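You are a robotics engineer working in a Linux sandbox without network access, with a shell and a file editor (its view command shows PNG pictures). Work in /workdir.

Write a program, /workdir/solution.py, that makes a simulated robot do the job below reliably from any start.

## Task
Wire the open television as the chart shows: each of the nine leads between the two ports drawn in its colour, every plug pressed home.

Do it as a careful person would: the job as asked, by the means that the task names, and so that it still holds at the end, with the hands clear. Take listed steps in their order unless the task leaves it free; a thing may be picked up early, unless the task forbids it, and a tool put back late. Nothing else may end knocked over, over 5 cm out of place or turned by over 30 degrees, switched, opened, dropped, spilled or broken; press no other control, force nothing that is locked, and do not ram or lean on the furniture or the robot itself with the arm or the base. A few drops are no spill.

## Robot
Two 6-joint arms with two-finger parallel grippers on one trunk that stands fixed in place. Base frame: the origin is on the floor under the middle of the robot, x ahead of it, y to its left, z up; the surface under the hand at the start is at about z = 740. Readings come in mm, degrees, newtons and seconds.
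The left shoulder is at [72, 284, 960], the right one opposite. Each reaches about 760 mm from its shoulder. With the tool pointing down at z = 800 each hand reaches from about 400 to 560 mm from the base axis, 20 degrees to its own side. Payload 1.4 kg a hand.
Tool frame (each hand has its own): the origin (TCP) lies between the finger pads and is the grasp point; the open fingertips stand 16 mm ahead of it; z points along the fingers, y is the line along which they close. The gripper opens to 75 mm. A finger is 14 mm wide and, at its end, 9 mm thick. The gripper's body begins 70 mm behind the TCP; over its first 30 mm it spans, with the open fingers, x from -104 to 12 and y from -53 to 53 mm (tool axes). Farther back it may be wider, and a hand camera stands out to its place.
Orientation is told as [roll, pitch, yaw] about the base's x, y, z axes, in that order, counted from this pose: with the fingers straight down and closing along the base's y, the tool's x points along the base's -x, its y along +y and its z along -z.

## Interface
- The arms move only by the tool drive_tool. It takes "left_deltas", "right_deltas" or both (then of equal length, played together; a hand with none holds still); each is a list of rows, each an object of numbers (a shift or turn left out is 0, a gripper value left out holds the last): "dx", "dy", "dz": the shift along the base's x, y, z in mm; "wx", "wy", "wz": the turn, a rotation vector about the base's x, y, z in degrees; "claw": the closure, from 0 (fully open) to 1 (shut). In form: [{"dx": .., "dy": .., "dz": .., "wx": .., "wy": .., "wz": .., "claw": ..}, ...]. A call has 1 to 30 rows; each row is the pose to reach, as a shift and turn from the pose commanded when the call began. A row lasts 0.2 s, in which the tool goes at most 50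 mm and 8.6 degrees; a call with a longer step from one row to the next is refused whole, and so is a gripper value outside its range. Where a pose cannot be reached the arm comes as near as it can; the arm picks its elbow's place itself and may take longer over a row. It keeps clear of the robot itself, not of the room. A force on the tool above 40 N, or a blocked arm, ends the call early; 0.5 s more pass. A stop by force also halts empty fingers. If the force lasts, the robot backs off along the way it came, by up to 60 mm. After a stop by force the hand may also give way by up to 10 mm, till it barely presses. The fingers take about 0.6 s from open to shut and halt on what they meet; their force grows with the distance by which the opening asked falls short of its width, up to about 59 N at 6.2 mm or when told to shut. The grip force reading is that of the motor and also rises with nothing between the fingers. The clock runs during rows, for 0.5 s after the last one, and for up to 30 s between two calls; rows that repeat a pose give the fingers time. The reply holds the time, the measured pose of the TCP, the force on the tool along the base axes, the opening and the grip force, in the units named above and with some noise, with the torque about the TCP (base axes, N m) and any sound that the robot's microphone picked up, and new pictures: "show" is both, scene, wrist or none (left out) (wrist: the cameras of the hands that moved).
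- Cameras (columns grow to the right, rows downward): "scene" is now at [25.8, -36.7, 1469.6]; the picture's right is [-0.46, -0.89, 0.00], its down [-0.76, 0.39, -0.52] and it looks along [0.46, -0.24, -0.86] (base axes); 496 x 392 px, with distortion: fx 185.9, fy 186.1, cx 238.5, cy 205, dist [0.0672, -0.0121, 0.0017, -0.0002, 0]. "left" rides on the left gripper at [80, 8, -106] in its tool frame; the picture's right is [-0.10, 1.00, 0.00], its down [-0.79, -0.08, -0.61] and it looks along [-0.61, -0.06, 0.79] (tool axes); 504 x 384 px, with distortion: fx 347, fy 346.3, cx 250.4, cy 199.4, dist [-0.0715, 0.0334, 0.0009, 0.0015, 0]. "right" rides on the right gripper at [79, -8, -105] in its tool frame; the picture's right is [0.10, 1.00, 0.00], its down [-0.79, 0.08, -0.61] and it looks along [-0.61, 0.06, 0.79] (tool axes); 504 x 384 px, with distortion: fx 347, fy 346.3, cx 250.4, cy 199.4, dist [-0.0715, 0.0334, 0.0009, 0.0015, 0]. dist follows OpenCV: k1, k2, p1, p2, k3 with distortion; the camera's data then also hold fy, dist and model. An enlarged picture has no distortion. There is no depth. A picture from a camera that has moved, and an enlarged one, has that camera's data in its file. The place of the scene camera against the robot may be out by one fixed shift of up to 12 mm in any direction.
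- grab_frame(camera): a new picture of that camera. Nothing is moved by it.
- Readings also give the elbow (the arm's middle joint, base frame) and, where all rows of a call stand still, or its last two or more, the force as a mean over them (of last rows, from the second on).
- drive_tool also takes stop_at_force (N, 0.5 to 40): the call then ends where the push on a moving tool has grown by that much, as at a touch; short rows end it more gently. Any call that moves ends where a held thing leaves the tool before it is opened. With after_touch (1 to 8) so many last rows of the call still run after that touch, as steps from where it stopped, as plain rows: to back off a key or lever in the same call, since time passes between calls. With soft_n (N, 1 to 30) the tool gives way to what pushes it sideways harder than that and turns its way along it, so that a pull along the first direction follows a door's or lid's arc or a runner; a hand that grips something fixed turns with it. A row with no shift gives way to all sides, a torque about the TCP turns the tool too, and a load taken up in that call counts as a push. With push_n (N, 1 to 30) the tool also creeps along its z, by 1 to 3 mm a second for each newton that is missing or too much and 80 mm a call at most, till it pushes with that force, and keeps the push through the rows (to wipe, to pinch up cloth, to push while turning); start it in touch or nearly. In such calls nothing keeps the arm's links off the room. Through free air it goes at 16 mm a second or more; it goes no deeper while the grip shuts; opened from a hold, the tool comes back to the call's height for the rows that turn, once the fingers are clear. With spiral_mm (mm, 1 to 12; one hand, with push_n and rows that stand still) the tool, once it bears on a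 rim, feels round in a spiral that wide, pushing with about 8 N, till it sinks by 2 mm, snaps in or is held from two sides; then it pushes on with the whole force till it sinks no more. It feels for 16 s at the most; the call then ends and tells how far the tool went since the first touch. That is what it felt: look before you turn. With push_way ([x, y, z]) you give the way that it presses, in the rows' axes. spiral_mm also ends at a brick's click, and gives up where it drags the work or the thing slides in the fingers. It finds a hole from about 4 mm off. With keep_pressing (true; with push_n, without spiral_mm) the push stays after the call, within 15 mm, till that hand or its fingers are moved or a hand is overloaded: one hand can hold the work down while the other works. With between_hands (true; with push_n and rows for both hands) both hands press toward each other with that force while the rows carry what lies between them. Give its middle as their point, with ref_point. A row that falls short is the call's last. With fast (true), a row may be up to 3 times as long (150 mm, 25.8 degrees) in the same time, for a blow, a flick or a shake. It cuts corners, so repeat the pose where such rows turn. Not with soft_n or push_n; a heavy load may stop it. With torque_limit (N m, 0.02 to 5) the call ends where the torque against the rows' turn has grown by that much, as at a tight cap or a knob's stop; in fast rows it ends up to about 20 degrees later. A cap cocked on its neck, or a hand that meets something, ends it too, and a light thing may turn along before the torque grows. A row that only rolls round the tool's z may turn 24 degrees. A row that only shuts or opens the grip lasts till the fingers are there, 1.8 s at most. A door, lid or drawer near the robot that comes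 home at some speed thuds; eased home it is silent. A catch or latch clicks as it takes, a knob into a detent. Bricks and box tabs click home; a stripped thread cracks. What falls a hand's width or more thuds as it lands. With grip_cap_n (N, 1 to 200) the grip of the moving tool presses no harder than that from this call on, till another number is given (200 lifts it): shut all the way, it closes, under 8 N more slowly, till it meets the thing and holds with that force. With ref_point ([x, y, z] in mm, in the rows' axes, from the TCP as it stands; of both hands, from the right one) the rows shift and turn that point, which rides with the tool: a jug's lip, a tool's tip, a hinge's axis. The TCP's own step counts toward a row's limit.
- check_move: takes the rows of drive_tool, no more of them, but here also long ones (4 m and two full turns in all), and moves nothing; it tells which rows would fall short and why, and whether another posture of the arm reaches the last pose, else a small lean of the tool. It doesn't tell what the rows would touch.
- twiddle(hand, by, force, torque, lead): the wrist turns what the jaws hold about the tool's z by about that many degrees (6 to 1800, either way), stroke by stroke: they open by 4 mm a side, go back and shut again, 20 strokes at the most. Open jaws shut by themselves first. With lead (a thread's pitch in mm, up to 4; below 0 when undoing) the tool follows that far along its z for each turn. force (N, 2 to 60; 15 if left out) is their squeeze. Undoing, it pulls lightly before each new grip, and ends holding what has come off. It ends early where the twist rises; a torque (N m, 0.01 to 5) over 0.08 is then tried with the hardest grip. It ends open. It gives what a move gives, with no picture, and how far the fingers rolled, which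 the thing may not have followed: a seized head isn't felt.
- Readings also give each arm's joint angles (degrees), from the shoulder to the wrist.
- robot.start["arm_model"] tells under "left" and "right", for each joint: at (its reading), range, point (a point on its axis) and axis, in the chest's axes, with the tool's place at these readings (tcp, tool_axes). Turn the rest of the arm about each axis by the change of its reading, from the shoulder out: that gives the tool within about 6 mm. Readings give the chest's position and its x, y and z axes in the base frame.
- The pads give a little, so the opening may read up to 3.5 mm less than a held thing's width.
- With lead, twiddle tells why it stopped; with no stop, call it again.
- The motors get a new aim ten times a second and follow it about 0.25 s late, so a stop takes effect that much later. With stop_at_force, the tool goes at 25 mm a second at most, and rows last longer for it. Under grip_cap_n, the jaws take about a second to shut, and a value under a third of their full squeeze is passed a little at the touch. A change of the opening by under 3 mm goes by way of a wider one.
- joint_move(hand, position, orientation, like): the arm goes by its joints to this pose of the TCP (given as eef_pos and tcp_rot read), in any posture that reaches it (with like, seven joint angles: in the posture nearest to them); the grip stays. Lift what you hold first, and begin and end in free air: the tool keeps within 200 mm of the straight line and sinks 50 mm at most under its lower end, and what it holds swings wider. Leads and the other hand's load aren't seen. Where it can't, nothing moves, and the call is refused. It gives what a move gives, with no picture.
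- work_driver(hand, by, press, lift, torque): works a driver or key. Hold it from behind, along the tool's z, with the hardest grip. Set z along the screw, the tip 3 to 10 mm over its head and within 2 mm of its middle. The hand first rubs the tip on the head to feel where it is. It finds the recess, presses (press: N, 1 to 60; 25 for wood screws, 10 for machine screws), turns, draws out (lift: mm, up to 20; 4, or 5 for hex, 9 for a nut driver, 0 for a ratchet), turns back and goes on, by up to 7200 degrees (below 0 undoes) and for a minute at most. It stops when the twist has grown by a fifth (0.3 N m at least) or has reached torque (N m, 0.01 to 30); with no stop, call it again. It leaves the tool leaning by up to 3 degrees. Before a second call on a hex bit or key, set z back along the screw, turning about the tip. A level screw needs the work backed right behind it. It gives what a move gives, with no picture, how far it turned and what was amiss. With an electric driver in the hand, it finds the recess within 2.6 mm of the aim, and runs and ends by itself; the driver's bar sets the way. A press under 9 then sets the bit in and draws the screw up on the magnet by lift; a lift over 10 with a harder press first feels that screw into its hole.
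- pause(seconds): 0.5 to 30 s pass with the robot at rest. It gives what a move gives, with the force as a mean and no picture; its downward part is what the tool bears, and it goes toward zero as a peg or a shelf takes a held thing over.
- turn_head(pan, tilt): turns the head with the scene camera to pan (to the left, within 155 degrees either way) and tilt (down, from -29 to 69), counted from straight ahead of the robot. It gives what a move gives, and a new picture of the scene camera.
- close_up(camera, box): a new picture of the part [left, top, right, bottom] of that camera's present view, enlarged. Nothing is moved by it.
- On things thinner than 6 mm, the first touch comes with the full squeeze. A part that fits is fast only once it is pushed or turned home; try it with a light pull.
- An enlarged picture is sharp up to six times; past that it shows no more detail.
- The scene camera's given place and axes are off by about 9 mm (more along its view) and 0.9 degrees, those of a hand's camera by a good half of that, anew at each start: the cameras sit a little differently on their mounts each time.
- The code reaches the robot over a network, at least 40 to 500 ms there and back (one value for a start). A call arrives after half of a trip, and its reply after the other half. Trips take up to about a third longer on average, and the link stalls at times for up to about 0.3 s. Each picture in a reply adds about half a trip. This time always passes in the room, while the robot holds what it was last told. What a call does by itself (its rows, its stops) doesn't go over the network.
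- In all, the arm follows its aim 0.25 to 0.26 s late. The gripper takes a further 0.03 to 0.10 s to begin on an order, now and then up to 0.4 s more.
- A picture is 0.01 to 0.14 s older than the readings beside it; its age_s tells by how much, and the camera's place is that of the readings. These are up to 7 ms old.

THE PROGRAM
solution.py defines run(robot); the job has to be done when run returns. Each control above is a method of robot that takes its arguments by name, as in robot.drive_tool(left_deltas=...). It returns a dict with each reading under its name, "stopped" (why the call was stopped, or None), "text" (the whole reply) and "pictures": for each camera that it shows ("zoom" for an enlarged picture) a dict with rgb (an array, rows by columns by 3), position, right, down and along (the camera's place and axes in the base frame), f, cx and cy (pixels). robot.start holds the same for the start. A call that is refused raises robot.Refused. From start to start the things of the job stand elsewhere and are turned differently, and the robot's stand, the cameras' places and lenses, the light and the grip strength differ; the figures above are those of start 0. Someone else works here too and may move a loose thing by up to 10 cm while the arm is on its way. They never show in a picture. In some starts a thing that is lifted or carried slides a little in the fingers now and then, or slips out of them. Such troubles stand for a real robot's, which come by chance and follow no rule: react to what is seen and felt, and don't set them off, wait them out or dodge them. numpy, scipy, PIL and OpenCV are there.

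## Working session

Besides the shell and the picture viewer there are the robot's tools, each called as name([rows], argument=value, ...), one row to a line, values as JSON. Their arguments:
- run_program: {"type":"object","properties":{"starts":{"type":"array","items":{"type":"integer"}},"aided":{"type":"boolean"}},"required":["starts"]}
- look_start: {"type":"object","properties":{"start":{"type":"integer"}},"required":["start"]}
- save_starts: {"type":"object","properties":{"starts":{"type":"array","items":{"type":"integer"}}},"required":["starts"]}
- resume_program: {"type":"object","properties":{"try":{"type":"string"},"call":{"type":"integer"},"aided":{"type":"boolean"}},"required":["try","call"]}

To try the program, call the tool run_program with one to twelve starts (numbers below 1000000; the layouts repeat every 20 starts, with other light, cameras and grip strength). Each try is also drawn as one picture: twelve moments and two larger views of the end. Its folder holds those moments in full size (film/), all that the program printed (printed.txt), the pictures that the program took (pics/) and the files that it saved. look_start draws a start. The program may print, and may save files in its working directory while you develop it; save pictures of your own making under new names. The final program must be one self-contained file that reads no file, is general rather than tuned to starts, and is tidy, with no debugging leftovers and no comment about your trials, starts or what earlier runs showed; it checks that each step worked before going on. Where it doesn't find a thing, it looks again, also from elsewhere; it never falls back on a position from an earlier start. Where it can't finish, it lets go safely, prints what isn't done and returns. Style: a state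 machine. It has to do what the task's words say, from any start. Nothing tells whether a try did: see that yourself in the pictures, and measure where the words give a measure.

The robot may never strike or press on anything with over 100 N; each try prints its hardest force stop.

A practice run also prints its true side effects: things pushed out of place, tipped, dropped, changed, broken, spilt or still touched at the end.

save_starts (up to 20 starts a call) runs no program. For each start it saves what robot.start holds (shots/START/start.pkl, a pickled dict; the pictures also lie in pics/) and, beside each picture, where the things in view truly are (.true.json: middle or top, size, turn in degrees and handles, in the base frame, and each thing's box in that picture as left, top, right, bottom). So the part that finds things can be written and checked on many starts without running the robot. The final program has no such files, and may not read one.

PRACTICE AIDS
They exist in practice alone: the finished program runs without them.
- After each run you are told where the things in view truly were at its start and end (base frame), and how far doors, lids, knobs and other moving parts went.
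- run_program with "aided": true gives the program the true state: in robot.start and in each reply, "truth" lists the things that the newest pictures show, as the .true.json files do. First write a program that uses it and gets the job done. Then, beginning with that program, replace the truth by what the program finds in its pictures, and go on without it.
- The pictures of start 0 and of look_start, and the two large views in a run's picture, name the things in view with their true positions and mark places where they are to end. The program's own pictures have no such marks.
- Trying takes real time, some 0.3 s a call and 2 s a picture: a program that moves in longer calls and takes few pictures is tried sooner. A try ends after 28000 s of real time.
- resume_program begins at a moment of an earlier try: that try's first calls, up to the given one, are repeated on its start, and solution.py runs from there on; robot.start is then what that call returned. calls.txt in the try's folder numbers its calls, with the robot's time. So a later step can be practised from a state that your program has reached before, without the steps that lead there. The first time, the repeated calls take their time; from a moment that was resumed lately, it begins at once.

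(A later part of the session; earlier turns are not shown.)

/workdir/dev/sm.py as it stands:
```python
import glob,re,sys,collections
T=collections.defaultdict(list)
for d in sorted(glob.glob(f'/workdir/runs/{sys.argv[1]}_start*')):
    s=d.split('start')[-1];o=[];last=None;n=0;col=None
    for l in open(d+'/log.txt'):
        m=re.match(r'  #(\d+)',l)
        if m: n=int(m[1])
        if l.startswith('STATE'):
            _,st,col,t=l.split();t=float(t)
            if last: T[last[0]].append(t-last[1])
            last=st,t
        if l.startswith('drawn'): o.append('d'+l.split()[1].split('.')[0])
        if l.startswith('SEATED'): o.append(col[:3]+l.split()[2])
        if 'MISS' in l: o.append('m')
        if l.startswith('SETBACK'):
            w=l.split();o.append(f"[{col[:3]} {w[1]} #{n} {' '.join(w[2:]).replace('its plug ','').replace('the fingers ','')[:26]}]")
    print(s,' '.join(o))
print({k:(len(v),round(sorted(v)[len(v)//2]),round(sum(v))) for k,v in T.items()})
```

run_program(starts=[102,113,453,451,439,424,449,420,419,418,444,417], aided=true)

```text
start 102: the program ran to its end; ended at 574 s after 305 calls; force stops 0; side effects: none; picture: runs/061_start102/film.png
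truly, at the start (base frame, mm): yellow lead middle [391.0, -218.0, 746.0]; yellow plug middle [278.0, -211.0, 748.0], turned -94.0 degrees; yellow plug middle [504.0, -226.0, 748.0], turned -94.0 degrees; blue lead middle [389.0, -253.0, 746.0]; blue plug middle [276.0, -246.0, 748.0], turned -94.0 degrees; blue plug middle [501.0, -261.0, 748.0], turned -94.0 degrees; brown lead middle [386.0, -288.0, 746.0]; brown plug middle [274.0, -280.0, 748.0], turned -94.0 degrees; brown plug middle [499.0, -296.0, 748.0], turned -94.0 degrees; green lead middle [384.0, -323.0, 746.0]; green plug middle [271.0, -315.0, 748.0], turned -94.0 degrees; green plug middle [497.0, -331.0, 748.0], turned -94.0 degrees; white lead middle [382.0, -358.0, 746.0]; white plug middle [269.0, -350.0, 748.0], turned -94.0 degrees; white plug middle [494.0, -366.0, 748.0], turned -94.0 degrees; pink lead middle [379.0, -393.0, 746.0]
truly, at the end (base frame, mm): yellow lead middle [371.0, -218.0, 746.0]; yellow plug middle [259.0, -211.0, 748.0], turned -94.0 degrees; yellow plug middle [484.0, -225.0, 748.0], turned -93.0 degrees; blue lead middle [371.0, -253.0, 746.0]; blue plug middle [258.0, -246.0, 748.0], turned -94.0 degrees; blue plug middle [483.0, -260.0, 748.0], turned -93.0 degrees; brown lead middle [369.0, -288.0, 746.0]; brown plug middle [256.0, -281.0, 748.0], turned -94.0 degrees; brown plug middle [482.0, -295.0, 748.0], turned -93.0 degrees; green lead middle [333.0, -8.0, 847.0]; green plug middle [304.0, -25.0, 792.0], turned -85.0 degrees; green plug middle [373.0, -12.0, 792.0], turned -85.0 degrees; white lead middle [414.0, 127.0, 837.0]; white plug middle [412.0, 160.0, 792.0], turned -85.0 degrees; white plug middle [419.0, 84.0, 792.0], turned -86.0 degrees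; pink lead middle [363.0, -393.0, 746.0]
Not done: the pink lead has 0 of its 2 plugs in.
Not done: the brown lead has 0 of its 2 plugs in.
Not done: the blue lead has 0 of its 2 plugs in.
Not done: the red lead has 0 of its 2 plugs in.
Not done: the purple lead has 0 of its 2 plugs in.
Not done: the yellow lead has 0 of its 2 plugs in.
Not done: the orange lead has 0 of its 2 plugs in.

start 113: the program ran to its end; ended at 603 s after 281 calls; force stops 0; side effects: none; picture: runs/061_start113/film.png
truly, at the start (base frame, mm): yellow lead middle [340.0, -167.0, 746.0]; yellow plug middle [227.0, -167.0, 748.0], turned -90.0 degrees; blue lead middle [340.0, -202.0, 746.0]; blue plug middle [227.0, -202.0, 748.0], turned -90.0 degrees; blue plug middle [453.0, -202.0, 748.0], turned -90.0 degrees; brown lead middle [340.0, -237.0, 746.0]; brown plug middle [227.0, -237.0, 748.0], turned -90.0 degrees; brown plug middle [453.0, -237.0, 748.0], turned -90.0 degrees; green lead middle [340.0, -272.0, 746.0]; green plug middle [227.0, -272.0, 748.0], turned -90.0 degrees; green plug middle [453.0, -272.0, 748.0], turned -90.0 degrees; white lead middle [340.0, -307.0, 746.0]; white plug middle [227.0, -307.0, 748.0], turned -90.0 degrees; white plug middle [453.0, -307.0, 748.0], turned -90.0 degrees; pink lead middle [340.0, -342.0, 746.0]; pink plug middle [227.0, -342.0, 748.0], turned -90.0 degrees
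truly, at the end (base frame, mm): yellow lead middle [254.0, 80.0, 847.0]; yellow plug middle [216.0, 94.0, 792.0], turned -98.0 degrees; yellow plug middle [286.0, 56.0, 792.0], turned -98.0 degrees; blue lead middle [295.0, -202.0, 746.0]; blue plug middle [182.0, -202.0, 748.0], turned -90.0 degrees; blue plug middle [408.0, -203.0, 748.0], turned -91.0 degrees; brown lead middle [295.0, -237.0, 746.0]; brown plug middle [408.0, -238.0, 748.0], turned -90.0 degrees; green lead middle [295.0, -272.0, 746.0]; green plug middle [408.0, -272.0, 748.0], turned -91.0 degrees; white lead middle [340.0, 131.0, 847.0]; white plug middle [356.0, 170.0, 792.0], turned -98.0 degrees; white plug middle [345.0, 94.0, 792.0], turned -98.0 degrees; pink lead middle [295.0, -343.0, 746.0]; pink plug middle [408.0, -344.0, 748.0], turned -91.0 degrees; purple lead middle [294.0, -377.0, 746.0]
time cap

start 453: the program ran to its end; ended at 585 s after 292 calls; force stops 0; side effects: none; picture: runs/061_start453/film.png
truly, at the start (base frame, mm): yellow lead middle [340.0, -167.0, 746.0]; yellow plug middle [227.0, -167.0, 748.0], turned -90.0 degrees; yellow plug middle [453.0, -168.0, 748.0], turned -90.0 degrees; blue lead middle [340.0, -202.0, 746.0]; blue plug middle [227.0, -202.0, 748.0], turned -90.0 degrees; blue plug middle [453.0, -203.0, 748.0], turned -90.0 degrees; brown lead middle [340.0, -237.0, 746.0]; brown plug middle [227.0, -237.0, 748.0], turned -90.0 degrees; brown plug middle [453.0, -238.0, 748.0], turned -90.0 degrees; green lead middle [340.0, -272.0, 746.0]; green plug middle [227.0, -272.0, 748.0], turned -90.0 degrees; green plug middle [453.0, -273.0, 748.0], turned -90.0 degrees; white lead middle [340.0, -307.0, 746.0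]; white plug middle [227.0, -307.0, 748.0], turned -90.0 degrees; white plug middle [453.0, -308.0, 748.0], turned -90.0 degrees; pink lead middle [340.0, -342.0, 746.0]
truly, at the end (base frame, mm): yellow lead middle [322.0, -165.0, 746.0]; yellow plug middle [209.0, -164.0, 748.0], turned -90.0 degrees; yellow plug middle [435.0, -165.0, 748.0], turned -90.0 degrees; blue lead middle [319.0, -200.0, 746.0]; blue plug middle [206.0, -199.0, 748.0], turned -90.0 degrees; blue plug middle [432.0, -200.0, 748.0], turned -90.0 degrees; brown lead middle [279.0, 318.0, 836.0]; brown plug middle [248.0, 297.0, 793.0], turned -98.0 degrees; brown plug middle [317.0, 286.0, 792.0], turned -98.0 degrees; green lead middle [320.0, -269.0, 746.0]; green plug middle [207.0, -268.0, 748.0], turned -90.0 degrees; green plug middle [433.0, -270.0, 748.0], turned -90.0 degrees; white lead middle [338.0, 129.0, 846.0]; white plug middle [356.0, 169.0, 792.0], turned -98.0 degrees; white plug middle [345.0, 94.0, 792.0], turned -98.0 degrees; pink lead middle [320.0, -340.0, 746.0]
Not done: the pink lead has 0 of its 2 plugs in.
Not done: the blue lead has 0 of its 2 plugs in.
Not done: the red lead has 0 of its 2 plugs in.
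Not done: the purple lead has 0 of its 2 plugs in.
Not done: the yellow lead has 0 of its 2 plugs in.
Not done: the orange lead has 0 of its 2 plugs in.
Not done: the green lead has 0 of its 2 plugs in.

start 451: the program ran to its end; ended at 571 s after 281 calls; force stops 0; side effects: none; picture: runs/061_start451/film.png
truly, at the start (base frame, mm): yellow lead middle [401.0, -225.0, 746.0]; yellow plug middle [289.0, -212.0, 748.0], turned -97.0 degrees; blue lead middle [397.0, -260.0, 746.0]; blue plug middle [284.0, -246.0, 748.0], turned -97.0 degrees; blue plug middle [509.0, -274.0, 748.0], turned -97.0 degrees; brown lead middle [392.0, -295.0, 746.0]; brown plug middle [280.0, -281.0, 748.0], turned -97.0 degrees; brown plug middle [505.0, -308.0, 748.0], turned -97.0 degrees; green lead middle [388.0, -329.0, 746.0]; green plug middle [276.0, -316.0, 748.0], turned -97.0 degrees; green plug middle [500.0, -343.0, 748.0], turned -97.0 degrees; white lead middle [384.0, -364.0, 746.0]; white plug middle [272.0, -351.0, 748.0], turned -97.0 degrees; white plug middle [496.0, -378.0, 748.0], turned -97.0 degrees; pink lead middle [380.0, -399.0, 746.0]; pink plug middle [268.0, -385.0, 748.0], turned -97.0 degrees
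truly, at the end (base frame, mm): yellow lead middle [392.0, -224.0, 746.0]; yellow plug middle [279.0, -212.0, 748.0], turned -97.0 degrees; yellow plug middle [504.0, -237.0, 748.0], turned -96.0 degrees; blue lead middle [388.0, -259.0, 746.0]; blue plug middle [276.0, -246.0, 748.0], turned -97.0 degrees; blue plug middle [500.0, -272.0, 748.0], turned -96.0 degrees; brown lead middle [384.0, -294.0, 746.0]; brown plug middle [272.0, -281.0, 748.0], turned -97.0 degrees; brown plug middle [496.0, -307.0, 748.0], turned -96.0 degrees; green lead middle [379.0, -328.0, 746.0]; green plug middle [266.0, -315.0, 748.0], turned -97.0 degrees; green plug middle [491.0, -341.0, 748.0], turned -96.0 degrees; white lead middle [421.0, 87.0, 844.0]; white plug middle [427.0, 126.0, 792.0], turned -91.0 degrees; white plug middle [427.0, 50.0, 792.0], turned -91.0 degrees; pink lead middle [497.0, 241.0, 818.0]
Not done: the brown lead has 0 of its 2 plugs in.
Not done: the blue lead has 0 of its 2 plugs in.
Not done: the red lead has 0 of its 2 plugs in.
Not done: the purple lead has 0 of its 2 plugs in.
Not done: the yellow lead has 0 of its 2 plugs in.
Not done: the orange lead has 0 of its 2 plugs in.
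Not done: the green lead has 0 of its 2 plugs in.

start 439: the program ran to its end; ended at 604 s after 296 calls; force stops 0; side effects: tw white b is still touched; picture: runs/061_start439/film.png
truly, at the start (base frame, mm): yellow lead middle [338.0, -115.0, 746.0]; yellow plug middle [225.0, -115.0, 748.0], turned -90.0 degrees; yellow plug middle [451.0, -115.0, 748.0], turned -90.0 degrees; blue lead middle [338.0, -150.0, 746.0]; blue plug middle [225.0, -150.0, 748.0], turned -90.0 degrees; blue plug middle [451.0, -150.0, 748.0], turned -90.0 degrees; brown lead middle [338.0, -185.0, 746.0]; brown plug middle [225.0, -185.0, 748.0], turned -90.0 degrees; brown plug middle [451.0, -185.0, 748.0], turned -90.0 degrees; green lead middle [338.0, -220.0, 746.0]; green plug middle [225.0, -220.0, 748.0], turned -90.0 degrees; green plug middle [451.0, -220.0, 748.0], turned -90.0 degrees; white lead middle [338.0, -255.0, 746.0]; white plug middle [225.0, -255.0, 748.0], turned -90.0 degrees; white plug middle [451.0, -255.0, 748.0], turned -90.0 degrees; pink lead middle [338.0, -290.0, 746.0]
truly, at the end (base frame, mm): yellow lead middle [292.0, -110.0, 746.0]; blue lead middle [292.0, -145.0, 746.0]; blue plug middle [405.0, -143.0, 748.0], turned -89.0 degrees; brown lead middle [255.0, 343.0, 845.0]; brown plug middle [224.0, 328.0, 792.0], turned -87.0 degrees; brown plug middle [294.0, 328.0, 792.0], turned -88.0 degrees; green lead middle [293.0, -215.0, 746.0]; green plug middle [406.0, -213.0, 748.0], turned -89.0 degrees; white lead middle [368.0, 217.0, 879.0]; white plug middle [352.0, 220.0, 793.0], turned -89.0 degrees; white plug middle [395.0, 152.0, 889.0], turned -159.0 degrees; pink lead middle [293.0, -285.0,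 746.0]; pink plug middle [406.0, -284.0, 748.0], turned -89.0 degrees; purple lead middle [294.0, -320.0, 746.0]; purple plug middle [407.0, -318.0, 748.0], turned -89.0 degrees; red lead middle [294.0, -355.0, 746.0]
time cap

start 424: the program ran to its end; ended at 557 s after 288 calls; force stops 0; side effects: none; picture: runs/061_start424/film.png
truly, at the start (base frame, mm): yellow lead middle [350.0, -215.0, 746.0]; yellow plug middle [237.0, -212.0, 748.0], turned -92.0 degrees; yellow plug middle [463.0, -218.0, 748.0], turned -92.0 degrees; blue lead middle [349.0, -250.0, 746.0]; blue plug middle [236.0, -247.0, 748.0], turned -92.0 degrees; blue plug middle [462.0, -253.0, 748.0], turned -92.0 degrees; brown lead middle [348.0, -285.0, 746.0]; brown plug middle [235.0, -282.0, 748.0], turned -92.0 degrees; brown plug middle [461.0, -288.0, 748.0], turned -92.0 degrees; green lead middle [347.0, -320.0, 746.0]; green plug middle [234.0, -317.0, 748.0], turned -92.0 degrees; green plug middle [460.0, -323.0, 748.0], turned -92.0 degrees; white lead middle [346.0, -355.0, 746.0]; white plug middle [233.0, -352.0, 748.0], turned -92.0 degrees; white plug middle [459.0, -358.0, 748.0], turned -92.0 degrees; pink lead middle [345.0, -390.0, 746.0]
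truly, at the end (base frame, mm): yellow lead middle [328.0, -223.0, 746.0]; yellow plug middle [215.0, -223.0, 748.0], turned -90.0 degrees; yellow plug middle [441.0, -221.0, 748.0], turned -89.0 degrees; blue lead middle [330.0, -257.0, 746.0]; blue plug middle [217.0, -256.0, 748.0], turned -91.0 degrees; blue plug middle [443.0, -257.0, 748.0], turned -89.0 degrees; brown lead middle [262.0, 258.0, 803.0]; brown plug middle [229.0, 242.0, 792.0], turned -89.0 degrees; brown plug middle [299.0, 241.0, 792.0], turned -89.0 degrees; green lead middle [327.0, -328.0, 746.0]; green plug middle [214.0, -327.0, 748.0], turned -91.0 degrees; green plug middle [440.0, -327.0, 748.0], turned -89.0 degrees; white lead middle [349.0, 97.0, 845.0]; white plug middle [354.0, 132.0, 793.0], turned -90.0 degrees; white plug middle [355.0, 56.0, 792.0], turned -89.0 degrees; pink lead middle [327.0, -398.0, 746.0]
Not done: the pink lead has 0 of its 2 plugs in.
Not done: the blue lead has 0 of its 2 plugs in.
Not done: the red lead has 0 of its 2 plugs in.
Not done: the purple lead has 0 of its 2 plugs in.
Not done: the yellow lead has 0 of its 2 plugs in.
Not done: the orange lead has 0 of its 2 plugs in.
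Not done: the green lead has 0 of its 2 plugs in.

start 449: the program ran to its end; ended at 603 s after 326 calls; force stops 0; side effects: none; picture: runs/061_start449/film.png
truly, at the start (base frame, mm): yellow lead middle [338.0, -165.0, 746.0]; yellow plug middle [225.0, -165.0, 748.0], turned -90.0 degrees; blue lead middle [338.0, -200.0, 746.0]; blue plug middle [225.0, -200.0, 748.0], turned -90.0 degrees; blue plug middle [451.0, -200.0, 748.0], turned -90.0 degrees; brown lead middle [338.0, -235.0, 746.0]; brown plug middle [225.0, -235.0, 748.0], turned -90.0 degrees; brown plug middle [451.0, -235.0, 748.0], turned -90.0 degrees; green lead middle [338.0, -270.0, 746.0]; green plug middle [225.0, -270.0, 748.0], turned -90.0 degrees; green plug middle [451.0, -270.0, 748.0], turned -90.0 degrees; white lead middle [338.0, -305.0, 746.0]; white plug middle [225.0, -305.0, 748.0], turned -90.0 degrees; white plug middle [451.0, -305.0, 748.0], turned -90.0 degrees; pink lead middle [338.0, -340.0, 746.0]; pink plug middle [225.0, -340.0, 748.0], turned -90.0 degrees
truly, at the end (base frame, mm): yellow lead middle [294.0, -164.0, 746.0]; yellow plug middle [181.0, -164.0, 748.0], turned -90.0 degrees; yellow plug middle [407.0, -164.0, 748.0], turned -90.0 degrees; blue lead middle [294.0, -199.0, 746.0]; blue plug middle [181.0, -199.0, 748.0], turned -90.0 degrees; blue plug middle [407.0, -199.0, 748.0], turned -90.0 degrees; brown lead middle [310.0, -197.0, 753.0]; brown plug middle [229.0, -225.0, 755.0], turned -30.0 degrees; brown plug middle [412.0, -220.0, 755.0], turned -117.0 degrees; green lead middle [294.0, -269.0, 746.0]; green plug middle [181.0, -269.0, 748.0], turned -90.0 degrees; green plug middle [407.0, -269.0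, 748.0], turned -90.0 degrees; white lead middle [294.0, -304.0, 746.0]; white plug middle [407.0, -304.0, 748.0], turned -90.0 degrees; pink lead middle [294.0, -339.0, 746.0]; pink plug middle [407.0, -339.0, 748.0], turned -90.0 degrees
time cap

start 420: the program ran to its end; ended at 593 s after 304 calls; force stops 0; side effects: none; picture: runs/061_start420/film.png
truly, at the start (base frame, mm): yellow lead middle [388.0, -165.0, 746.0]; yellow plug middle [275.0, -165.0, 748.0], turned -90.0 degrees; yellow plug middle [501.0, -165.0, 748.0], turned -90.0 degrees; blue lead middle [388.0, -200.0, 746.0]; blue plug middle [275.0, -200.0, 748.0], turned -90.0 degrees; blue plug middle [501.0, -200.0, 748.0], turned -90.0 degrees; brown lead middle [388.0, -235.0, 746.0]; brown plug middle [275.0, -235.0, 748.0], turned -90.0 degrees; brown plug middle [501.0, -235.0, 748.0], turned -90.0 degrees; green lead middle [388.0, -270.0, 746.0]; green plug middle [275.0, -270.0, 748.0], turned -90.0 degrees; green plug middle [501.0, -270.0, 748.0], turned -90.0 degrees; white lead middle [388.0, -305.0, 746.0]; white plug middle [275.0, -305.0, 748.0], turned -90.0 degrees; white plug middle [501.0, -305.0, 748.0], turned -90.0 degrees; pink lead middle [388.0, -340.0, 746.0]
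truly, at the end (base frame, mm): yellow lead middle [369.0, -168.0, 746.0]; yellow plug middle [256.0, -169.0, 748.0], turned -89.0 degrees; yellow plug middle [482.0, -166.0, 748.0], turned -89.0 degrees; blue lead middle [370.0, -202.0, 746.0]; blue plug middle [257.0, -204.0, 748.0], turned -89.0 degrees; blue plug middle [483.0, -201.0, 748.0], turned -89.0 degrees; brown lead middle [372.0, -237.0, 746.0]; brown plug middle [259.0, -239.0, 748.0], turned -89.0 degrees; brown plug middle [485.0, -236.0, 748.0], turned -89.0 degrees; green lead middle [289.0, -7.0, 847.0]; green plug middle [255.0, -20.0, 792.0], turned -89.0 degrees; green plug middle [325.0, -13.0, 792.0], turned -89.0 degrees; white lead middle [366.0, 114.0, 845.0]; white plug middle [375.0, 156.0, 792.0], turned -90.0 degrees; white plug middle [377.0, 80.0, 792.0], turned -89.0 degrees; pink lead middle [368.0, -342.0, 746.0]
Not done: the pink lead has 0 of its 2 plugs in.
Not done: the brown lead has 0 of its 2 plugs in.
Not done: the blue lead has 0 of its 2 plugs in.
Not done: the red lead has 0 of its 2 plugs in.
Not done: the purple lead has 0 of its 2 plugs in.
Not done: the yellow lead has 0 of its 2 plugs in.
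Not done: the orange lead has 0 of its 2 plugs in.

start 419: the program ran to its end; ended at 601 s after 299 calls; force stops 0; side effects: tw white b is still touched; tw white lead is still touched; picture: runs/061_start419/film.png
truly, at the start (base frame, mm): yellow lead middle [338.0, -115.0, 746.0]; yellow plug middle [225.0, -115.0, 748.0], turned -90.0 degrees; yellow plug middle [451.0, -115.0, 748.0], turned -90.0 degrees; blue lead middle [338.0, -150.0, 746.0]; blue plug middle [225.0, -150.0, 748.0], turned -90.0 degrees; blue plug middle [451.0, -150.0, 748.0], turned -90.0 degrees; brown lead middle [338.0, -185.0, 746.0]; brown plug middle [225.0, -185.0, 748.0], turned -90.0 degrees; brown plug middle [451.0, -185.0, 748.0], turned -90.0 degrees; green lead middle [338.0, -220.0, 746.0]; green plug middle [225.0, -220.0, 748.0], turned -90.0 degrees; green plug middle [451.0, -220.0, 748.0], turned -90.0 degrees; white lead middle [338.0, -255.0, 746.0]; white plug middle [225.0, -255.0, 748.0], turned -90.0 degrees; white plug middle [451.0, -255.0, 748.0], turned -90.0 degrees; pink lead middle [338.0, -290.0, 746.0]
truly, at the end (base frame, mm): yellow lead middle [302.0, -115.0, 746.0]; yellow plug middle [189.0, -114.0, 748.0], turned -90.0 degrees; yellow plug middle [415.0, -115.0, 748.0], turned -90.0 degrees; blue lead middle [302.0, -150.0, 746.0]; blue plug middle [189.0, -149.0, 748.0], turned -90.0 degrees; blue plug middle [415.0, -150.0, 748.0], turned -90.0 degrees; brown lead middle [253.0, 354.0, 830.0]; brown plug middle [223.0, 328.0, 794.0], turned -87.0 degrees; brown plug middle [294.0, 328.0, 792.0], turned -88.0 degrees; green lead middle [302.0, -220.0, 746.0]; green plug middle [189.0, -219.0, 748.0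], turned -90.0 degrees; green plug middle [415.0, -220.0, 748.0], turned -90.0 degrees; white lead middle [338.0, 187.0, 847.0]; white plug middle [352.0, 220.0, 793.0], turned -89.0 degrees; white plug middle [355.0, 145.0, 800.0], turned -89.0 degrees; pink lead middle [302.0, -290.0, 746.0]
time cap

start 418: the program ran to its end; ended at 600 s after 290 calls; force stops 0; side effects: none; picture: runs/061_start418/film.png
truly, at the start (base frame, mm): yellow lead middle [347.0, -130.0, 746.0]; yellow plug middle [235.0, -123.0, 748.0], turned -94.0 degrees; blue lead middle [345.0, -165.0, 746.0]; blue plug middle [232.0, -157.0, 748.0], turned -94.0 degrees; blue plug middle [458.0, -173.0, 748.0], turned -94.0 degrees; brown lead middle [343.0, -200.0, 746.0]; brown plug middle [230.0, -192.0, 748.0], turned -94.0 degrees; brown plug middle [455.0, -208.0, 748.0], turned -94.0 degrees; green lead middle [340.0, -235.0, 746.0]; green plug middle [227.0, -227.0, 748.0], turned -94.0 degrees; green plug middle [453.0, -243.0, 748.0], turned -94.0 degrees; white lead middle [338.0, -270.0, 746.0]; white plug middle [225.0, -262.0, 748.0], turned -94.0 degrees; white plug middle [451.0, -277.0, 748.0], turned -94.0 degrees; pink lead middle [335.0, -305.0, 746.0]; pink plug middle [223.0, -297.0, 748.0], turned -94.0 degrees
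truly, at the end (base frame, mm): yellow lead middle [331.0, -119.0, 746.0]; yellow plug middle [219.0, -112.0, 748.0], turned -93.0 degrees; yellow plug middle [444.0, -127.0, 748.0], turned -94.0 degrees; blue lead middle [327.0, -154.0, 746.0]; blue plug middle [215.0, -146.0, 748.0], turned -94.0 degrees; blue plug middle [440.0, -162.0, 748.0], turned -95.0 degrees; brown lead middle [258.0, 356.0, 819.0]; brown plug middle [227.0, 333.0, 793.0], turned -85.0 degrees; brown plug middle [297.0, 335.0, 792.0], turned -87.0 degrees; green lead middle [322.0, -224.0, 746.0]; green plug middle [209.0, -216.0, 748.0], turned -94.0 degrees; green plug middle [435.0, -233.0, 748.0], turned -95.0 degrees; white lead middle [353.0, 192.0, 846.0]; white plug middle [358.0, 229.0, 793.0], turned -85.0 degrees; white plug middle [363.0, 153.0, 793.0], turned -86.0 degrees; pink lead middle [307.0, -294.0, 746.0]
time cap

start 444: the program ran to its end; ended at 569 s after 298 calls; force stops 0; side effects: none; picture: runs/061_start444/film.png
truly, at the start (base frame, mm): yellow lead middle [350.0, -215.0, 746.0]; yellow plug middle [237.0, -212.0, 748.0], turned -92.0 degrees; yellow plug middle [463.0, -218.0, 748.0], turned -92.0 degrees; blue lead middle [349.0, -250.0, 746.0]; blue plug middle [236.0, -247.0, 748.0], turned -92.0 degrees; blue plug middle [462.0, -253.0, 748.0], turned -92.0 degrees; brown lead middle [348.0, -285.0, 746.0]; brown plug middle [235.0, -282.0, 748.0], turned -92.0 degrees; brown plug middle [461.0, -288.0, 748.0], turned -92.0 degrees; green lead middle [347.0, -320.0, 746.0]; green plug middle [234.0, -317.0, 748.0], turned -92.0 degrees; green plug middle [460.0, -323.0, 748.0], turned -92.0 degrees; white lead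 middle [346.0, -355.0, 746.0]; white plug middle [233.0, -352.0, 748.0], turned -92.0 degrees; white plug middle [459.0, -358.0, 748.0], turned -92.0 degrees; pink lead middle [345.0, -390.0, 746.0]
truly, at the end (base frame, mm): yellow lead middle [331.0, -222.0, 746.0]; yellow plug middle [218.0, -216.0, 748.0], turned -93.0 degrees; yellow plug middle [444.0, -227.0, 748.0], turned -92.0 degrees; blue lead middle [325.0, -257.0, 746.0]; blue plug middle [213.0, -251.0, 748.0], turned -93.0 degrees; blue plug middle [438.0, -262.0, 748.0], turned -92.0 degrees; brown lead middle [261.0, 263.0, 839.0]; brown plug middle [229.0, 242.0, 792.0], turned -89.0 degrees; brown plug middle [299.0, 241.0, 792.0], turned -90.0 degrees; green lead middle [319.0, -327.0, 746.0]; green plug middle [206.0, -321.0, 748.0], turned -93.0 degrees; green plug middle [432.0, -332.0, 748.0], turned -92.0 degrees; white lead middle [354.0, 98.0, 840.0]; white plug middle [354.0, 132.0, 792.0], turned -90.0 degrees; white plug middle [355.0, 55.0, 792.0], turned -90.0 degrees; pink lead middle [316.0, -397.0, 746.0]
Not done: the pink lead has 0 of its 2 plugs in.
Not done: the blue lead has 0 of its 2 plugs in.
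Not done: the red lead has 0 of its 2 plugs in.
Not done: the purple lead has 0 of its 2 plugs in.
Not done: the yellow lead has 0 of its 2 plugs in.
Not done: the orange lead has 0 of its 2 plugs in.
Not done: the green lead has 0 of its 2 plugs in.

start 417: the program ran to its end; ended at 604 s after 291 calls; force stops 0; side effects: none; picture: runs/061_start417/film.png
truly, at the start (base frame, mm): yellow lead middle [334.0, -169.0, 746.0]; yellow plug middle [221.0, -174.0, 748.0], turned -87.0 degrees; yellow plug middle [447.0, -164.0, 748.0], turned -87.0 degrees; blue lead middle [336.0, -204.0, 746.0]; blue plug middle [223.0, -209.0, 748.0], turned -87.0 degrees; blue plug middle [449.0, -199.0, 748.0], turned -87.0 degrees; brown lead middle [337.0, -239.0, 746.0]; brown plug middle [224.0, -244.0, 748.0], turned -87.0 degrees; brown plug middle [450.0, -234.0, 748.0], turned -87.0 degrees; green lead middle [339.0, -274.0, 746.0]; green plug middle [226.0, -279.0, 748.0], turned -87.0 degrees; green plug middle [452.0, -269.0, 748.0], turned -87.0 degrees; white lead middle [340.0, -309.0, 746.0]; white plug middle [227.0, -314.0, 748.0], turned -87.0 degrees; white plug middle [453.0, -304.0, 748.0], turned -87.0 degrees; pink lead middle [342.0, -344.0, 746.0]
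truly, at the end (base frame, mm): yellow lead middle [297.0, -172.0, 746.0]; yellow plug middle [410.0, -167.0, 748.0], turned -87.0 degrees; blue lead middle [297.0, -207.0, 746.0]; blue plug middle [410.0, -202.0, 748.0], turned -87.0 degrees; brown lead middle [261.0, 303.0, 838.0]; brown plug middle [232.0, 279.0, 792.0], turned -84.0 degrees; brown plug middle [302.0, 284.0, 793.0], turned -85.0 degrees; green lead middle [301.0, -277.0, 746.0]; white lead middle [363.0, 144.0, 844.0]; white plug middle [365.0, 179.0, 792.0], turned -85.0 degrees; white plug middle [372.0, 103.0, 793.0], turned -86.0 degrees; pink lead middle [304.0, -347.0, 746.0]; pink plug middle [417.0, -342.0, 748.0], turned -87.0 degrees; purple lead middle [306.0, -382.0, 746.0]; purple plug middle [193.0, -387.0, 748.0], turned -87.0 degrees; purple plug middle [419.0, -377.0, 748.0], turned -87.0 degrees
time cap
```

```bash
cd /workdir/dev; python sm.py 059 2>&1 | cut -c1-420
```

```text
{}
```

```bash
cd /workdir/dev; mkdir -p old10; cp p*.py old10/; wc -l p*.py; python sm.py 061
```

```text
    60 p0_dbg.py
   276 p1_geom.py
   138 p2_tv.py
   277 p3_plug.py
   107 p4_hand.py
   259 p5_arm.py
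   500 p6_work.py
   378 p7_job.py
     6 p8_dbg.py
    31 pd.py
    16 plate.py
    18 plate2.py
    12 plot.py
    16 pops.py
  2094 total
102 d0 d28 d42 m whi10 whi9 gre0 gre4
113 d0 d23 d45 whi10 whi9 yel1 m yel5
417 d0 d37 bro3 bro7 m whi10 [whi hand_over #234 missed its plug] m whi9
418 d0 d33 d53 bro3 m bro7 whi10 whi9
419 d0 d36 m m bro3 [bro hand_over #143 isn't where it should be] bro7 m whi10
420 d0 d32 d37 m whi10 whi9 gre0 gre4
424 d0 d27 d48 bro3 bro7 whi10 whi9
439 d0 d24 d44 m bro3 m m bro7 m whi10
444 d0 d25 d49 bro3 bro7 m whi10 whi9
449 d0 d30 d45 [bro insert #111 didn't go in] [bro take #151 isn't where it should be] [bro take #176 isn't where it should be] [bro take #203 isn't where it should be] [bro take #230 isn't where it should be] [bro take #260 doesn't stand upright] [bro take #287 isn't where it should be] [bro take #317 isn't where it should be]
451 d0 d36 pin14 pin17 m whi10 whi9
453 d0 d39 bro3 m bro7 m whi10 whi9
{'survey': (12, 10, 122), 'check_reach': (12, 0, 0), 'draw_tray': (32, 46, 1008), 'choose': (32, 6, 260), 'find': (23, 2, 62), 'pick': (23, 39, 858), 'stand': (30, 20, 602), 'take': (30, 34, 967), 'carry': (23, 10, 253), 'insert': (43, 32, 1486), 'hand_over': (24, 31, 772), 'carry_on': (21, 12, 264), 'recover': (10, 5, 45), 'resume': (9, 9, 63), 'give_up': (1, 14, 14)}
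```

```bash
cd /workdir/dev; cat p7_job.py
```

```text
# ---------------------------------------------------------------- the job

VIEWS = [(0, 60), (-20, 52), (20, 52)]  # the head's pan and tilt
TRAY = np.array([(-130, -600, TRAY_Z), (340, -90, TRAY_Z)])  # corners between which the tray may stand
ON_SET = np.array([(-90, -280, TRAY_Z), (300, 240, TRAY_Z)])
BENCH = np.array([(-160, -680, TRAY_Z), (400, 340, TRAY_Z)])
TRAY_PULL = 46.0
PASSING = plug_pose([380, -60, 1120], -60, -55) @ pose(R=rz(30))  # in the base frame, where a loose lead changes hands
SHADE_BIAS = 1.5  # so much farther a plug seems in the other hand's shade
PATIENCE = 3  # so many setbacks with one lead, and the others come first
GIVE_UP = 8


class Job:
    """The state machine. Each state is a method that gives the next one; a setback leads to `recover`."""

    def __init__(self, robot):
        self.rig = Rig(robot)
        self.left, self.right = self.rig.left, self.rig.right
        self.leads, self.lead = [], None
        self.setbacks, self.failed = 0, None  # of the states that concern no single lead
        self.pops = 0  # so many of the pops heard are known to be of a certain plug
        self.tray, self.drawn = TRAY, 0.0
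        self.lay, self.row = {}, {}  # where the leads lay at first, and after the tray was drawn
        self.chart = self.on_tray = self.plugs = self.way_up = None

    def run(self):
        state = self.survey
        while state is not None:
            log("STATE", state.__name__, self.lead and self.lead.colour, self.rig.reply["clock"])
            try:
                if state != self.recover and any(arm.held is not None and not arm.holds() for arm in (self.left, self.right)):
                    raise Setback("a plug slipped out of the fingers")
                state = state()
            except Setback as setback:
                log("SETBACK", state.__name__, setback)
                dbg_over(self.rig)
                state = self.after(state, setback)
        self.report()

    def after(self, state, setback):
        """Counts a setback, and gives the state to go on with."""
        owner = self.lead or self
        owner.setbacks += 1
        if state != self.recover:
            self.failed = state
        if owner.setbacks > GIVE_UP + 2:
            print(f"Stopping: {setback}.")
            return None
        return self.recover

    def report(self):
        for lead in self.leads:
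            if len(lead.seated) < 2:
                print(f"Not done: the {lead.colour} lead has {len(lead.seated)} of its 2 plugs in.")
        if not self.leads:
            print("Not done: no lead is wired.")
        elif all(len(lead.seated) == 2 for lead in self.leads):
            print("All leads are wired.")

    # ------------------------------------------------------------ looking

    def views(self, first=0):
        """Parks the arms, turns the head to one view after another, and yields at each from which the set is found."""
        self.right.park()
        self.left.park()
        for pan, tilt in np.roll(VIEWS, -first, 0).tolist():
            self.rig.turn_head(pan, tilt)
            T, share = find_set(self.rig.camera)
            log("set", pan, show(T), share)
            if share > 0.4:
                self.rig.base = inv(T)
                yield

    def seek(self, leads, corners):
        """Yields for each of these leads that lies between two corners both ends' scores and poses."""
        pic = self.rig.look(lattice(*zip(*corners)))
        pic.hide(self.chart)
        self.rig.hide_arms(pic)
        if corners[1, 1] < 0:
            pic.hide(SET_CORNERS)
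        bench = map_bench(pic, *corners)
        for lead in leads:
            score, ends = find_lead(pic, bench, lead)
            log("found", lead.colour, round(score, 2), [np.r_[own, plug[:3, 3], heading(plug[:3, 2])] for own, plug in ends])
            if score > 1.15:
                yield lead, ends

    def far_plugs(self):
        """The places of the far plugs of the coloured leads that lie on the tray, each with its x axis along the lead."""
        for _ in self.views():
            for corners in (self.tray, TRAY):
                places = {}
                for lead, ends in self.seek([lead for lead in self.leads if lead.colour != "white"], corners):
                    near, far = sorted((apply(plug, BODY) for _, plug in ends), key=lambda body: body[0])
                    places[lead] = pose([*far[:2], TRAY_Z], rz(heading(far - near)))
                if len(places) > len(self.leads) / 2:
                    return places
        raise Setback("the leads aren't to be seen")

    def sightings(self, lead):
        """Yields the ends of a lead wherever it may lie: seen on the tray, in a gap between the others, or seen farther off."""
        for _ in self.views(lead.setbacks):
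            yield from (ends for _, ends in self.seek([lead], self.tray))
        if self.row and lead not in self.row:
            for place in gaps_in(self.row.values()):
                plug = place @ plug_pose(PLUG_THICKNESS / 2 * UP, 0, -90) @ pose(-BODY)
                log("gap", plug[:3, 3])
                yield [(1.0, plug), (0.0, other_end(plug))]
        for _ in self.views(lead.setbacks):
            for corners in (TRAY, ON_SET, BENCH):
                yield from (ends for _, ends in self.seek([lead], corners))

    def aim_right_hand(self):
        """Corrects the right hand's readings by a look at the set."""
        arm = self.right
        arm.move(arm.eased(pose([100, -150, 200], DOWN)), arm.eased(pose([80, -70, 150], DOWN)), opening=70)
        if not arm.sight_set():
            arm.move(arm.eased(pose([110, -10, 190], DOWN)))
            arm.sight_set()

    # ------------------------------------------------------------ before and after the wiring

    def survey(self):
        """Finds the set and reads the chart."""
        if not self.setbacks:
            self.left.move(pose([300, 250, 1000], DOWN))
        for _ in self.views():
            chart = find_chart(self.rig.look())
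            self.chart = apply(chart, SET_CORNERS * 1.2)
            pairs = read_chart(self.rig.look(self.chart), chart)
            if pairs:
                self.leads = [Lead(colour, sockets) for colour, sockets in pairs.items()]
                self.leads.sort(key=lambda lead: -mouth(lead.sockets[0]) @ [0.7, 1, 0])
                dbg_choose(self)
                return self.check_reach
        raise Setback("the set or its chart isn't to be seen")

    def check_reach(self):
        """Leaves everything untouched if the robot's own body is in the way at a port."""
        barred = [lead.colour for lead in self.leads if not all(reaches(self.left, socket) for socket in lead.sockets)]
        if barred:
            print(f"Stopping: the hand can't get at the ports of these leads: {', '.join(barred)}.")
            return None
        return self.draw_tray

    def draw_tray(self):
        """Draws the tray nearer, so that the hand that takes the leads keeps clear of what stands behind it."""
        arm, plugs = self.right, self.far_plugs()
        self.lay, self.row = self.lay or plugs, plugs
        ends = np.array([plug[:3, 3] for plug in plugs.values()])
        self.tray = np.array([ends.min(0) - [300, 60, 0], np.minimum(ends.max(0) + [50, 60, 0], TRAY[1])])
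        self.drawn = np.median([(inv(plugs[lead]) @ self.lay[lead])[0, 3] for lead in plugs if lead in self.lay])
        log("drawn", self.drawn)
        dbg_tray(self)
        if self.drawn > TRAY_PULL - 10 or self.setbacks > PATIENCE:
            return self.choose
        self.setbacks += self.on_tray is not None
        middle = ends.mean(0)
        lead = min(plugs, key=lambda lead: norm(plugs[lead][:3, 3] - middle))
        pitch = min(norm((plugs[other] - plugs[lead])[:3, 3]) for other in plugs if other is not lead)
        place = plugs[lead] @ pose([-55, 0, 0])
        self.aim_right_hand()
        arm.move(*[arm.eased(place @ pose(height * UP, DOWN)) for height in (150, 75)])
        aside = cable_offset(arm, lead, place) + np.sign(apply(inv(place), middle)[1]) * pitch / 2
        drag(arm, place @ pose([0, aside, 0]), self.drawn - TRAY_PULL)
        self.on_tray = place @ pose([self.drawn - TRAY_PULL, aside, 0])
        return self.draw_tray

    def return_tray(self):
        """Slides the tray back."""
        arm = self.right
        if self.drawn > 20 and self.on_tray is not None and all(len(lead.seated) == 2 or dbg_skip(lead) for lead in self.leads):
            self.aim_right_hand()
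            arm.move(arm.eased(self.on_tray @ pose(150 * UP, DOWN)))
            distance, self.drawn = self.drawn - 8, 0.0
            drag(arm, self.on_tray, distance)
        arm.park()
        dbg_over(self.rig)

    # ------------------------------------------------------------ one lead

    def choose(self):
        """Checks which plugs stand in their ports, and takes on the next lead."""
        for _ in self.views():
            pic = self.rig.look(SET_CORNERS)
            pic.T = inv(locate_set(pic, np.eye(4), 0, leeway((5, 5, 4), (1, 1, 2)))[0]) @ pic.T
            dbg_stands(self, pic)
            seen = [(stands_in(pic, lead, socket), lead, socket) for lead in self.leads for socket in lead.seated]
            for rank, (share, lead, socket) in enumerate(sorted(seen, key=lambda item: item[0])):
                if share < (0.85 if rank < self.rig.sounds["pop"] - self.pops else 0.2):
                    log("SETBACK", "out", lead.colour, socket, share)
                    lead.seated.remove(socket)
            self.pops = self.rig.sounds["pop"]
            break
        waiting = [lead for lead in self.leads if len(lead.seated) < 2 and lead.setbacks < GIVE_UP]
        self.lead = min(waiting, key=lambda lead: lead.setbacks // PATIENCE, default=None)
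        if self.lead is None:
            return self.return_tray
        return self.unplug if self.lead.seated else self.find

    def find(self):
        """Finds the lead, and the plug of it that the right hand reaches best. A place that has failed too often is passed over."""
        arm, lead = self.right, self.lead
        for ends in self.sightings(lead):
            (score, plug), (_, other) = sorted(ends, key=lambda end: (end[0] < 0.6, -arm.room(tongue_grasp(arm, end[1]))))
            tries = sum(norm(plug[:3, 3] - place) < 20 for place in lead.sought)
            if score >= 0.6 and arm.room(tongue_grasp(arm, plug)) > -5 and 2 * tries <= lead.setbacks + 1:
                lead.sought.append(plug[:3, 3])
                self.plugs = plug, other
                return self.pick
        raise Setback("it isn't to be seen")

    def pick(self):
        """The right hand takes one plug by its tongue and lifts the lead."""
        arm, (plug, other) = self.right, self.plugs
        self.aim_right_hand()
        chord = apply(plug, BODY) - apply(other, BODY)
        if norm(chord) > CABLE + 5:
            plug = plug_pose(apply(plug, BODY), heading(chord), -90) @ pose(-BODY)
        plug = pick_up(arm, self.lead, plug)
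        self.way_up = [arm.tool(), *way_up(arm, plug, apply(plug, BODY) - chord + BODY[2] * unit(chord))]
        arm.move(*self.way_up[1:], pace=25)
        return self.stand

    def stand(self):
        stand_plug(self.right, self.lead)
        dbg_truth(self.rig, self.lead, "standing")
        return self.take

    def come_over(self, goal):
        """Brings the open left hand from high above to 55 mm behind a pose, and corrects it by looks at the set."""
        arm = self.left
        aside = [30, np.clip(60 - goal[1, 3], 0, 110), 130]
        arm.move(arm.eased(pose([40, 200, 200], DOWN)), arm.eased(pose(aside) @ goal), opening=50)
        seen = arm.sight_set()
        arm.move(arm.eased(lifted(backed(goal, 55), 50)), arm.eased(backed(goal, 55)), pace=25)
        if not arm.sight_set(near=seen) and not seen:
            raise Setback("the left hand doesn't see the set")

    def take(self):
        """The left hand takes the standing plug by its body."""
        left, lead, spot = self.left, self.lead, spot_for(self.lead)
        angle, fit = best_angle(left, lead.free, LIKED_ANGLE), partial(fit_standing, self.right)
        plug = plug_pose(spot + [0, 6, 0], -90, min(angle - LEAST_LEAN, -10))
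        log("angle", angle)
        self.come_over(plug @ inv(held_at(angle)))
        take_body(left, lead, right_plug(left, self.right, lead, plug, angle, fit), angle, APPROACH[1:], fit)
        return self.carry

    def carry(self):
        """Both hands draw back from under the wired leads, and carry this one over them to its first port."""
        left, right, lead = self.left, self.right, self.lead
        views = [view_held(left)]
        for way in ([0, 0, 15], [-20, -60, 10]):
            self.rig.move({arm: [arm.eased(pose(way) @ arm.tool())] for arm in (left, right)}, 15)
        check_hold(left, lead, [*views, view_held(left)])
        self.rig.move(ways_to(left, right, lead.free), 20)
        return self.insert

    def insert(self):
        """The left hand presses its plug home and lets go."""
        arm, lead, socket = self.left, self.lead, self.lead.free
        views = [view_held(arm)]
        for height in (17, 10):
            arm.settle(arm.eased(at_port(arm, socket, height)), 2, 1)
            arm.sight_set(near=height < 15)
        check_hold(arm, lead, [*views, view_held(arm)])
        plug_in(arm, lead, socket)
        lead.seated.append(socket)
        log("SEATED", lead.colour, socket)
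        let_go(arm)
        return self.hand_over if self.right.holds() else self.choose

    def hand_over(self):
        """The left hand takes hold of the plug that the right hand has kept."""
        left, right, lead = self.left, self.right, self.lead
        hold = held_at(best_angle(left, lead.free, LIKED_ANGLE + 3))
        measure_held(right, lead, [view_held(right)], 2, span(24, 8), 1.0)
        plug = meeting(left, right, mouth(lead.seated[0]), (hold, right.held), lead.setbacks)
        left.move(left.eased(lifted(backed(plug @ inv(hold), 100), 20)), opening=60)
        right.move(plug @ inv(right.held), pace=15)
        right.settle(plug @ inv(right.held), 3, 1)
        right.sight_set()
        measure_held(right, lead, [view_held(right)], 2, span(16, 8), 1.0)
        take_body(left, lead, right.plug(), angle_of(hold), APPROACH, fit_fixed)
        left.held = left.held @ pose(-SHADE_BIAS * sight_line(left))
        return self.carry_on

    def carry_on(self):
        """The right hand lets go, and the left one carries the plug to the lead's second port."""
        left, right = self.left, self.right
        right.grip(40)
        right.held = None
        right.move(backed(right.tool(), 30), right.eased(lifted(backed(right.tool(), 90), 30)), pace=15)
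        right.park()
        end = at_port(left, self.lead.free, 25)
        left.move(*[left.eased(T) for T in (blend(left.tool(), lifted(end, 45), 0.5), lifted(end, 45), end)], pace=20)
        return self.insert

    # ------------------------------------------------------------ after a setback

    def recover(self):
        """Draws back each hand that holds nothing, and goes on from what is still held."""
        left, right, lead = self.left, self.right, self.lead
        for arm in (left, right):
            if not arm.holds():
                arm.held = None
                if not arm.parked():
                    withdraw(arm, *((120, 25, 17) if arm.tool()[2, 3] < 150 else (0, 70, 50)))
                arm.aim = arm.read()
        if lead is None:
            return self.failed
        if lead.setbacks >= GIVE_UP or len(lead.seated) == 2:
            return self.give_up
        if left.holds() and right.holds() != bool(lead.seated) and self.failed in (self.carry, self.carry_on):
            return self.failed
        return self.resume if right.holds() else self.give if left.holds() else self.choose

    def resume(self):
        """Goes on with the lead in the right hand alone."""
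        left, right = self.left, self.right
        if left.holds():
            withdraw(left, 100)
        if self.lead.seated:
            return self.hand_over
        if self.failed == self.take and self.lead.setbacks == 1:
            return self.take
        left.park()
        right.move(right.eased(lifted(right.tool(), max(290 - right.tool()[2, 3], 0))), pace=20)
        return self.stand

    def unplug(self):
        """Pulls out the one seated plug of a lead whose other plug has come loose, to begin anew."""
        arm, lead, pops = self.left, self.lead, self.rig.sounds["pop"]
        socket = lead.seated[0]
        angle = best_angle(arm, socket, LIKED_ANGLE)
        self.come_over(upright(held_at(angle), socket, -TONGUE))
        take_body(arm, lead, seated_plug(socket), angle, [(distance, reach, 0) for distance, reach, _ in APPROACH[1:]], fit_fixed)
        lead.seated.clear()
        arm.move(lifted(arm.tool(), 40), pace=4)
        self.pops += self.rig.sounds["pop"] - pops
        return self.give

    def give(self):
        """Passes the left hand's plug to the right hand."""
        left, right, lead = self.left, self.right, self.lead
        left.move(left.eased(lifted(left.tool(), (70 if lead.seated else 240) - left.plug()[2, 3])), pace=10)
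        check_hold(left, lead, [view_held(left)])
        if lead.seated:
            plug = meeting(left, right, mouth(lead.seated[0]), (left.held, BY_TONGUE), lead.setbacks)
        else:
            plug = self.rig.base @ PASSING
        left.settle(plug @ inv(left.held), 2, 1)
        right.move(right.eased(pose([100, -260, 220], DOWN)), right.eased(backed(plug @ inv(BY_TONGUE), 90)), opening=60)
        if lead.seated:
            right.sight_set()
        dbg_hang(left, right, lead, "give")
        take_tongue(right, lead, left.plug())
        withdraw(left, 30, 90, 30)
        return self.resume

    def give_up(self):
        """Lays the lead down, where it lay if it can, and lets go of it."""
        left, right, lead = self.left, self.right, self.lead
        if left.holds():
            withdraw(left, 120)
        if right.holds():
            if not lead.seated and self.way_up:
                right.move(right.eased(lifted(right.tool(), 290 - right.tool()[2, 3])), *self.way_up[::-1], pace=20)
            withdraw(right, 120)
        return self.choose


def run(robot):
    Job(robot).run()
```

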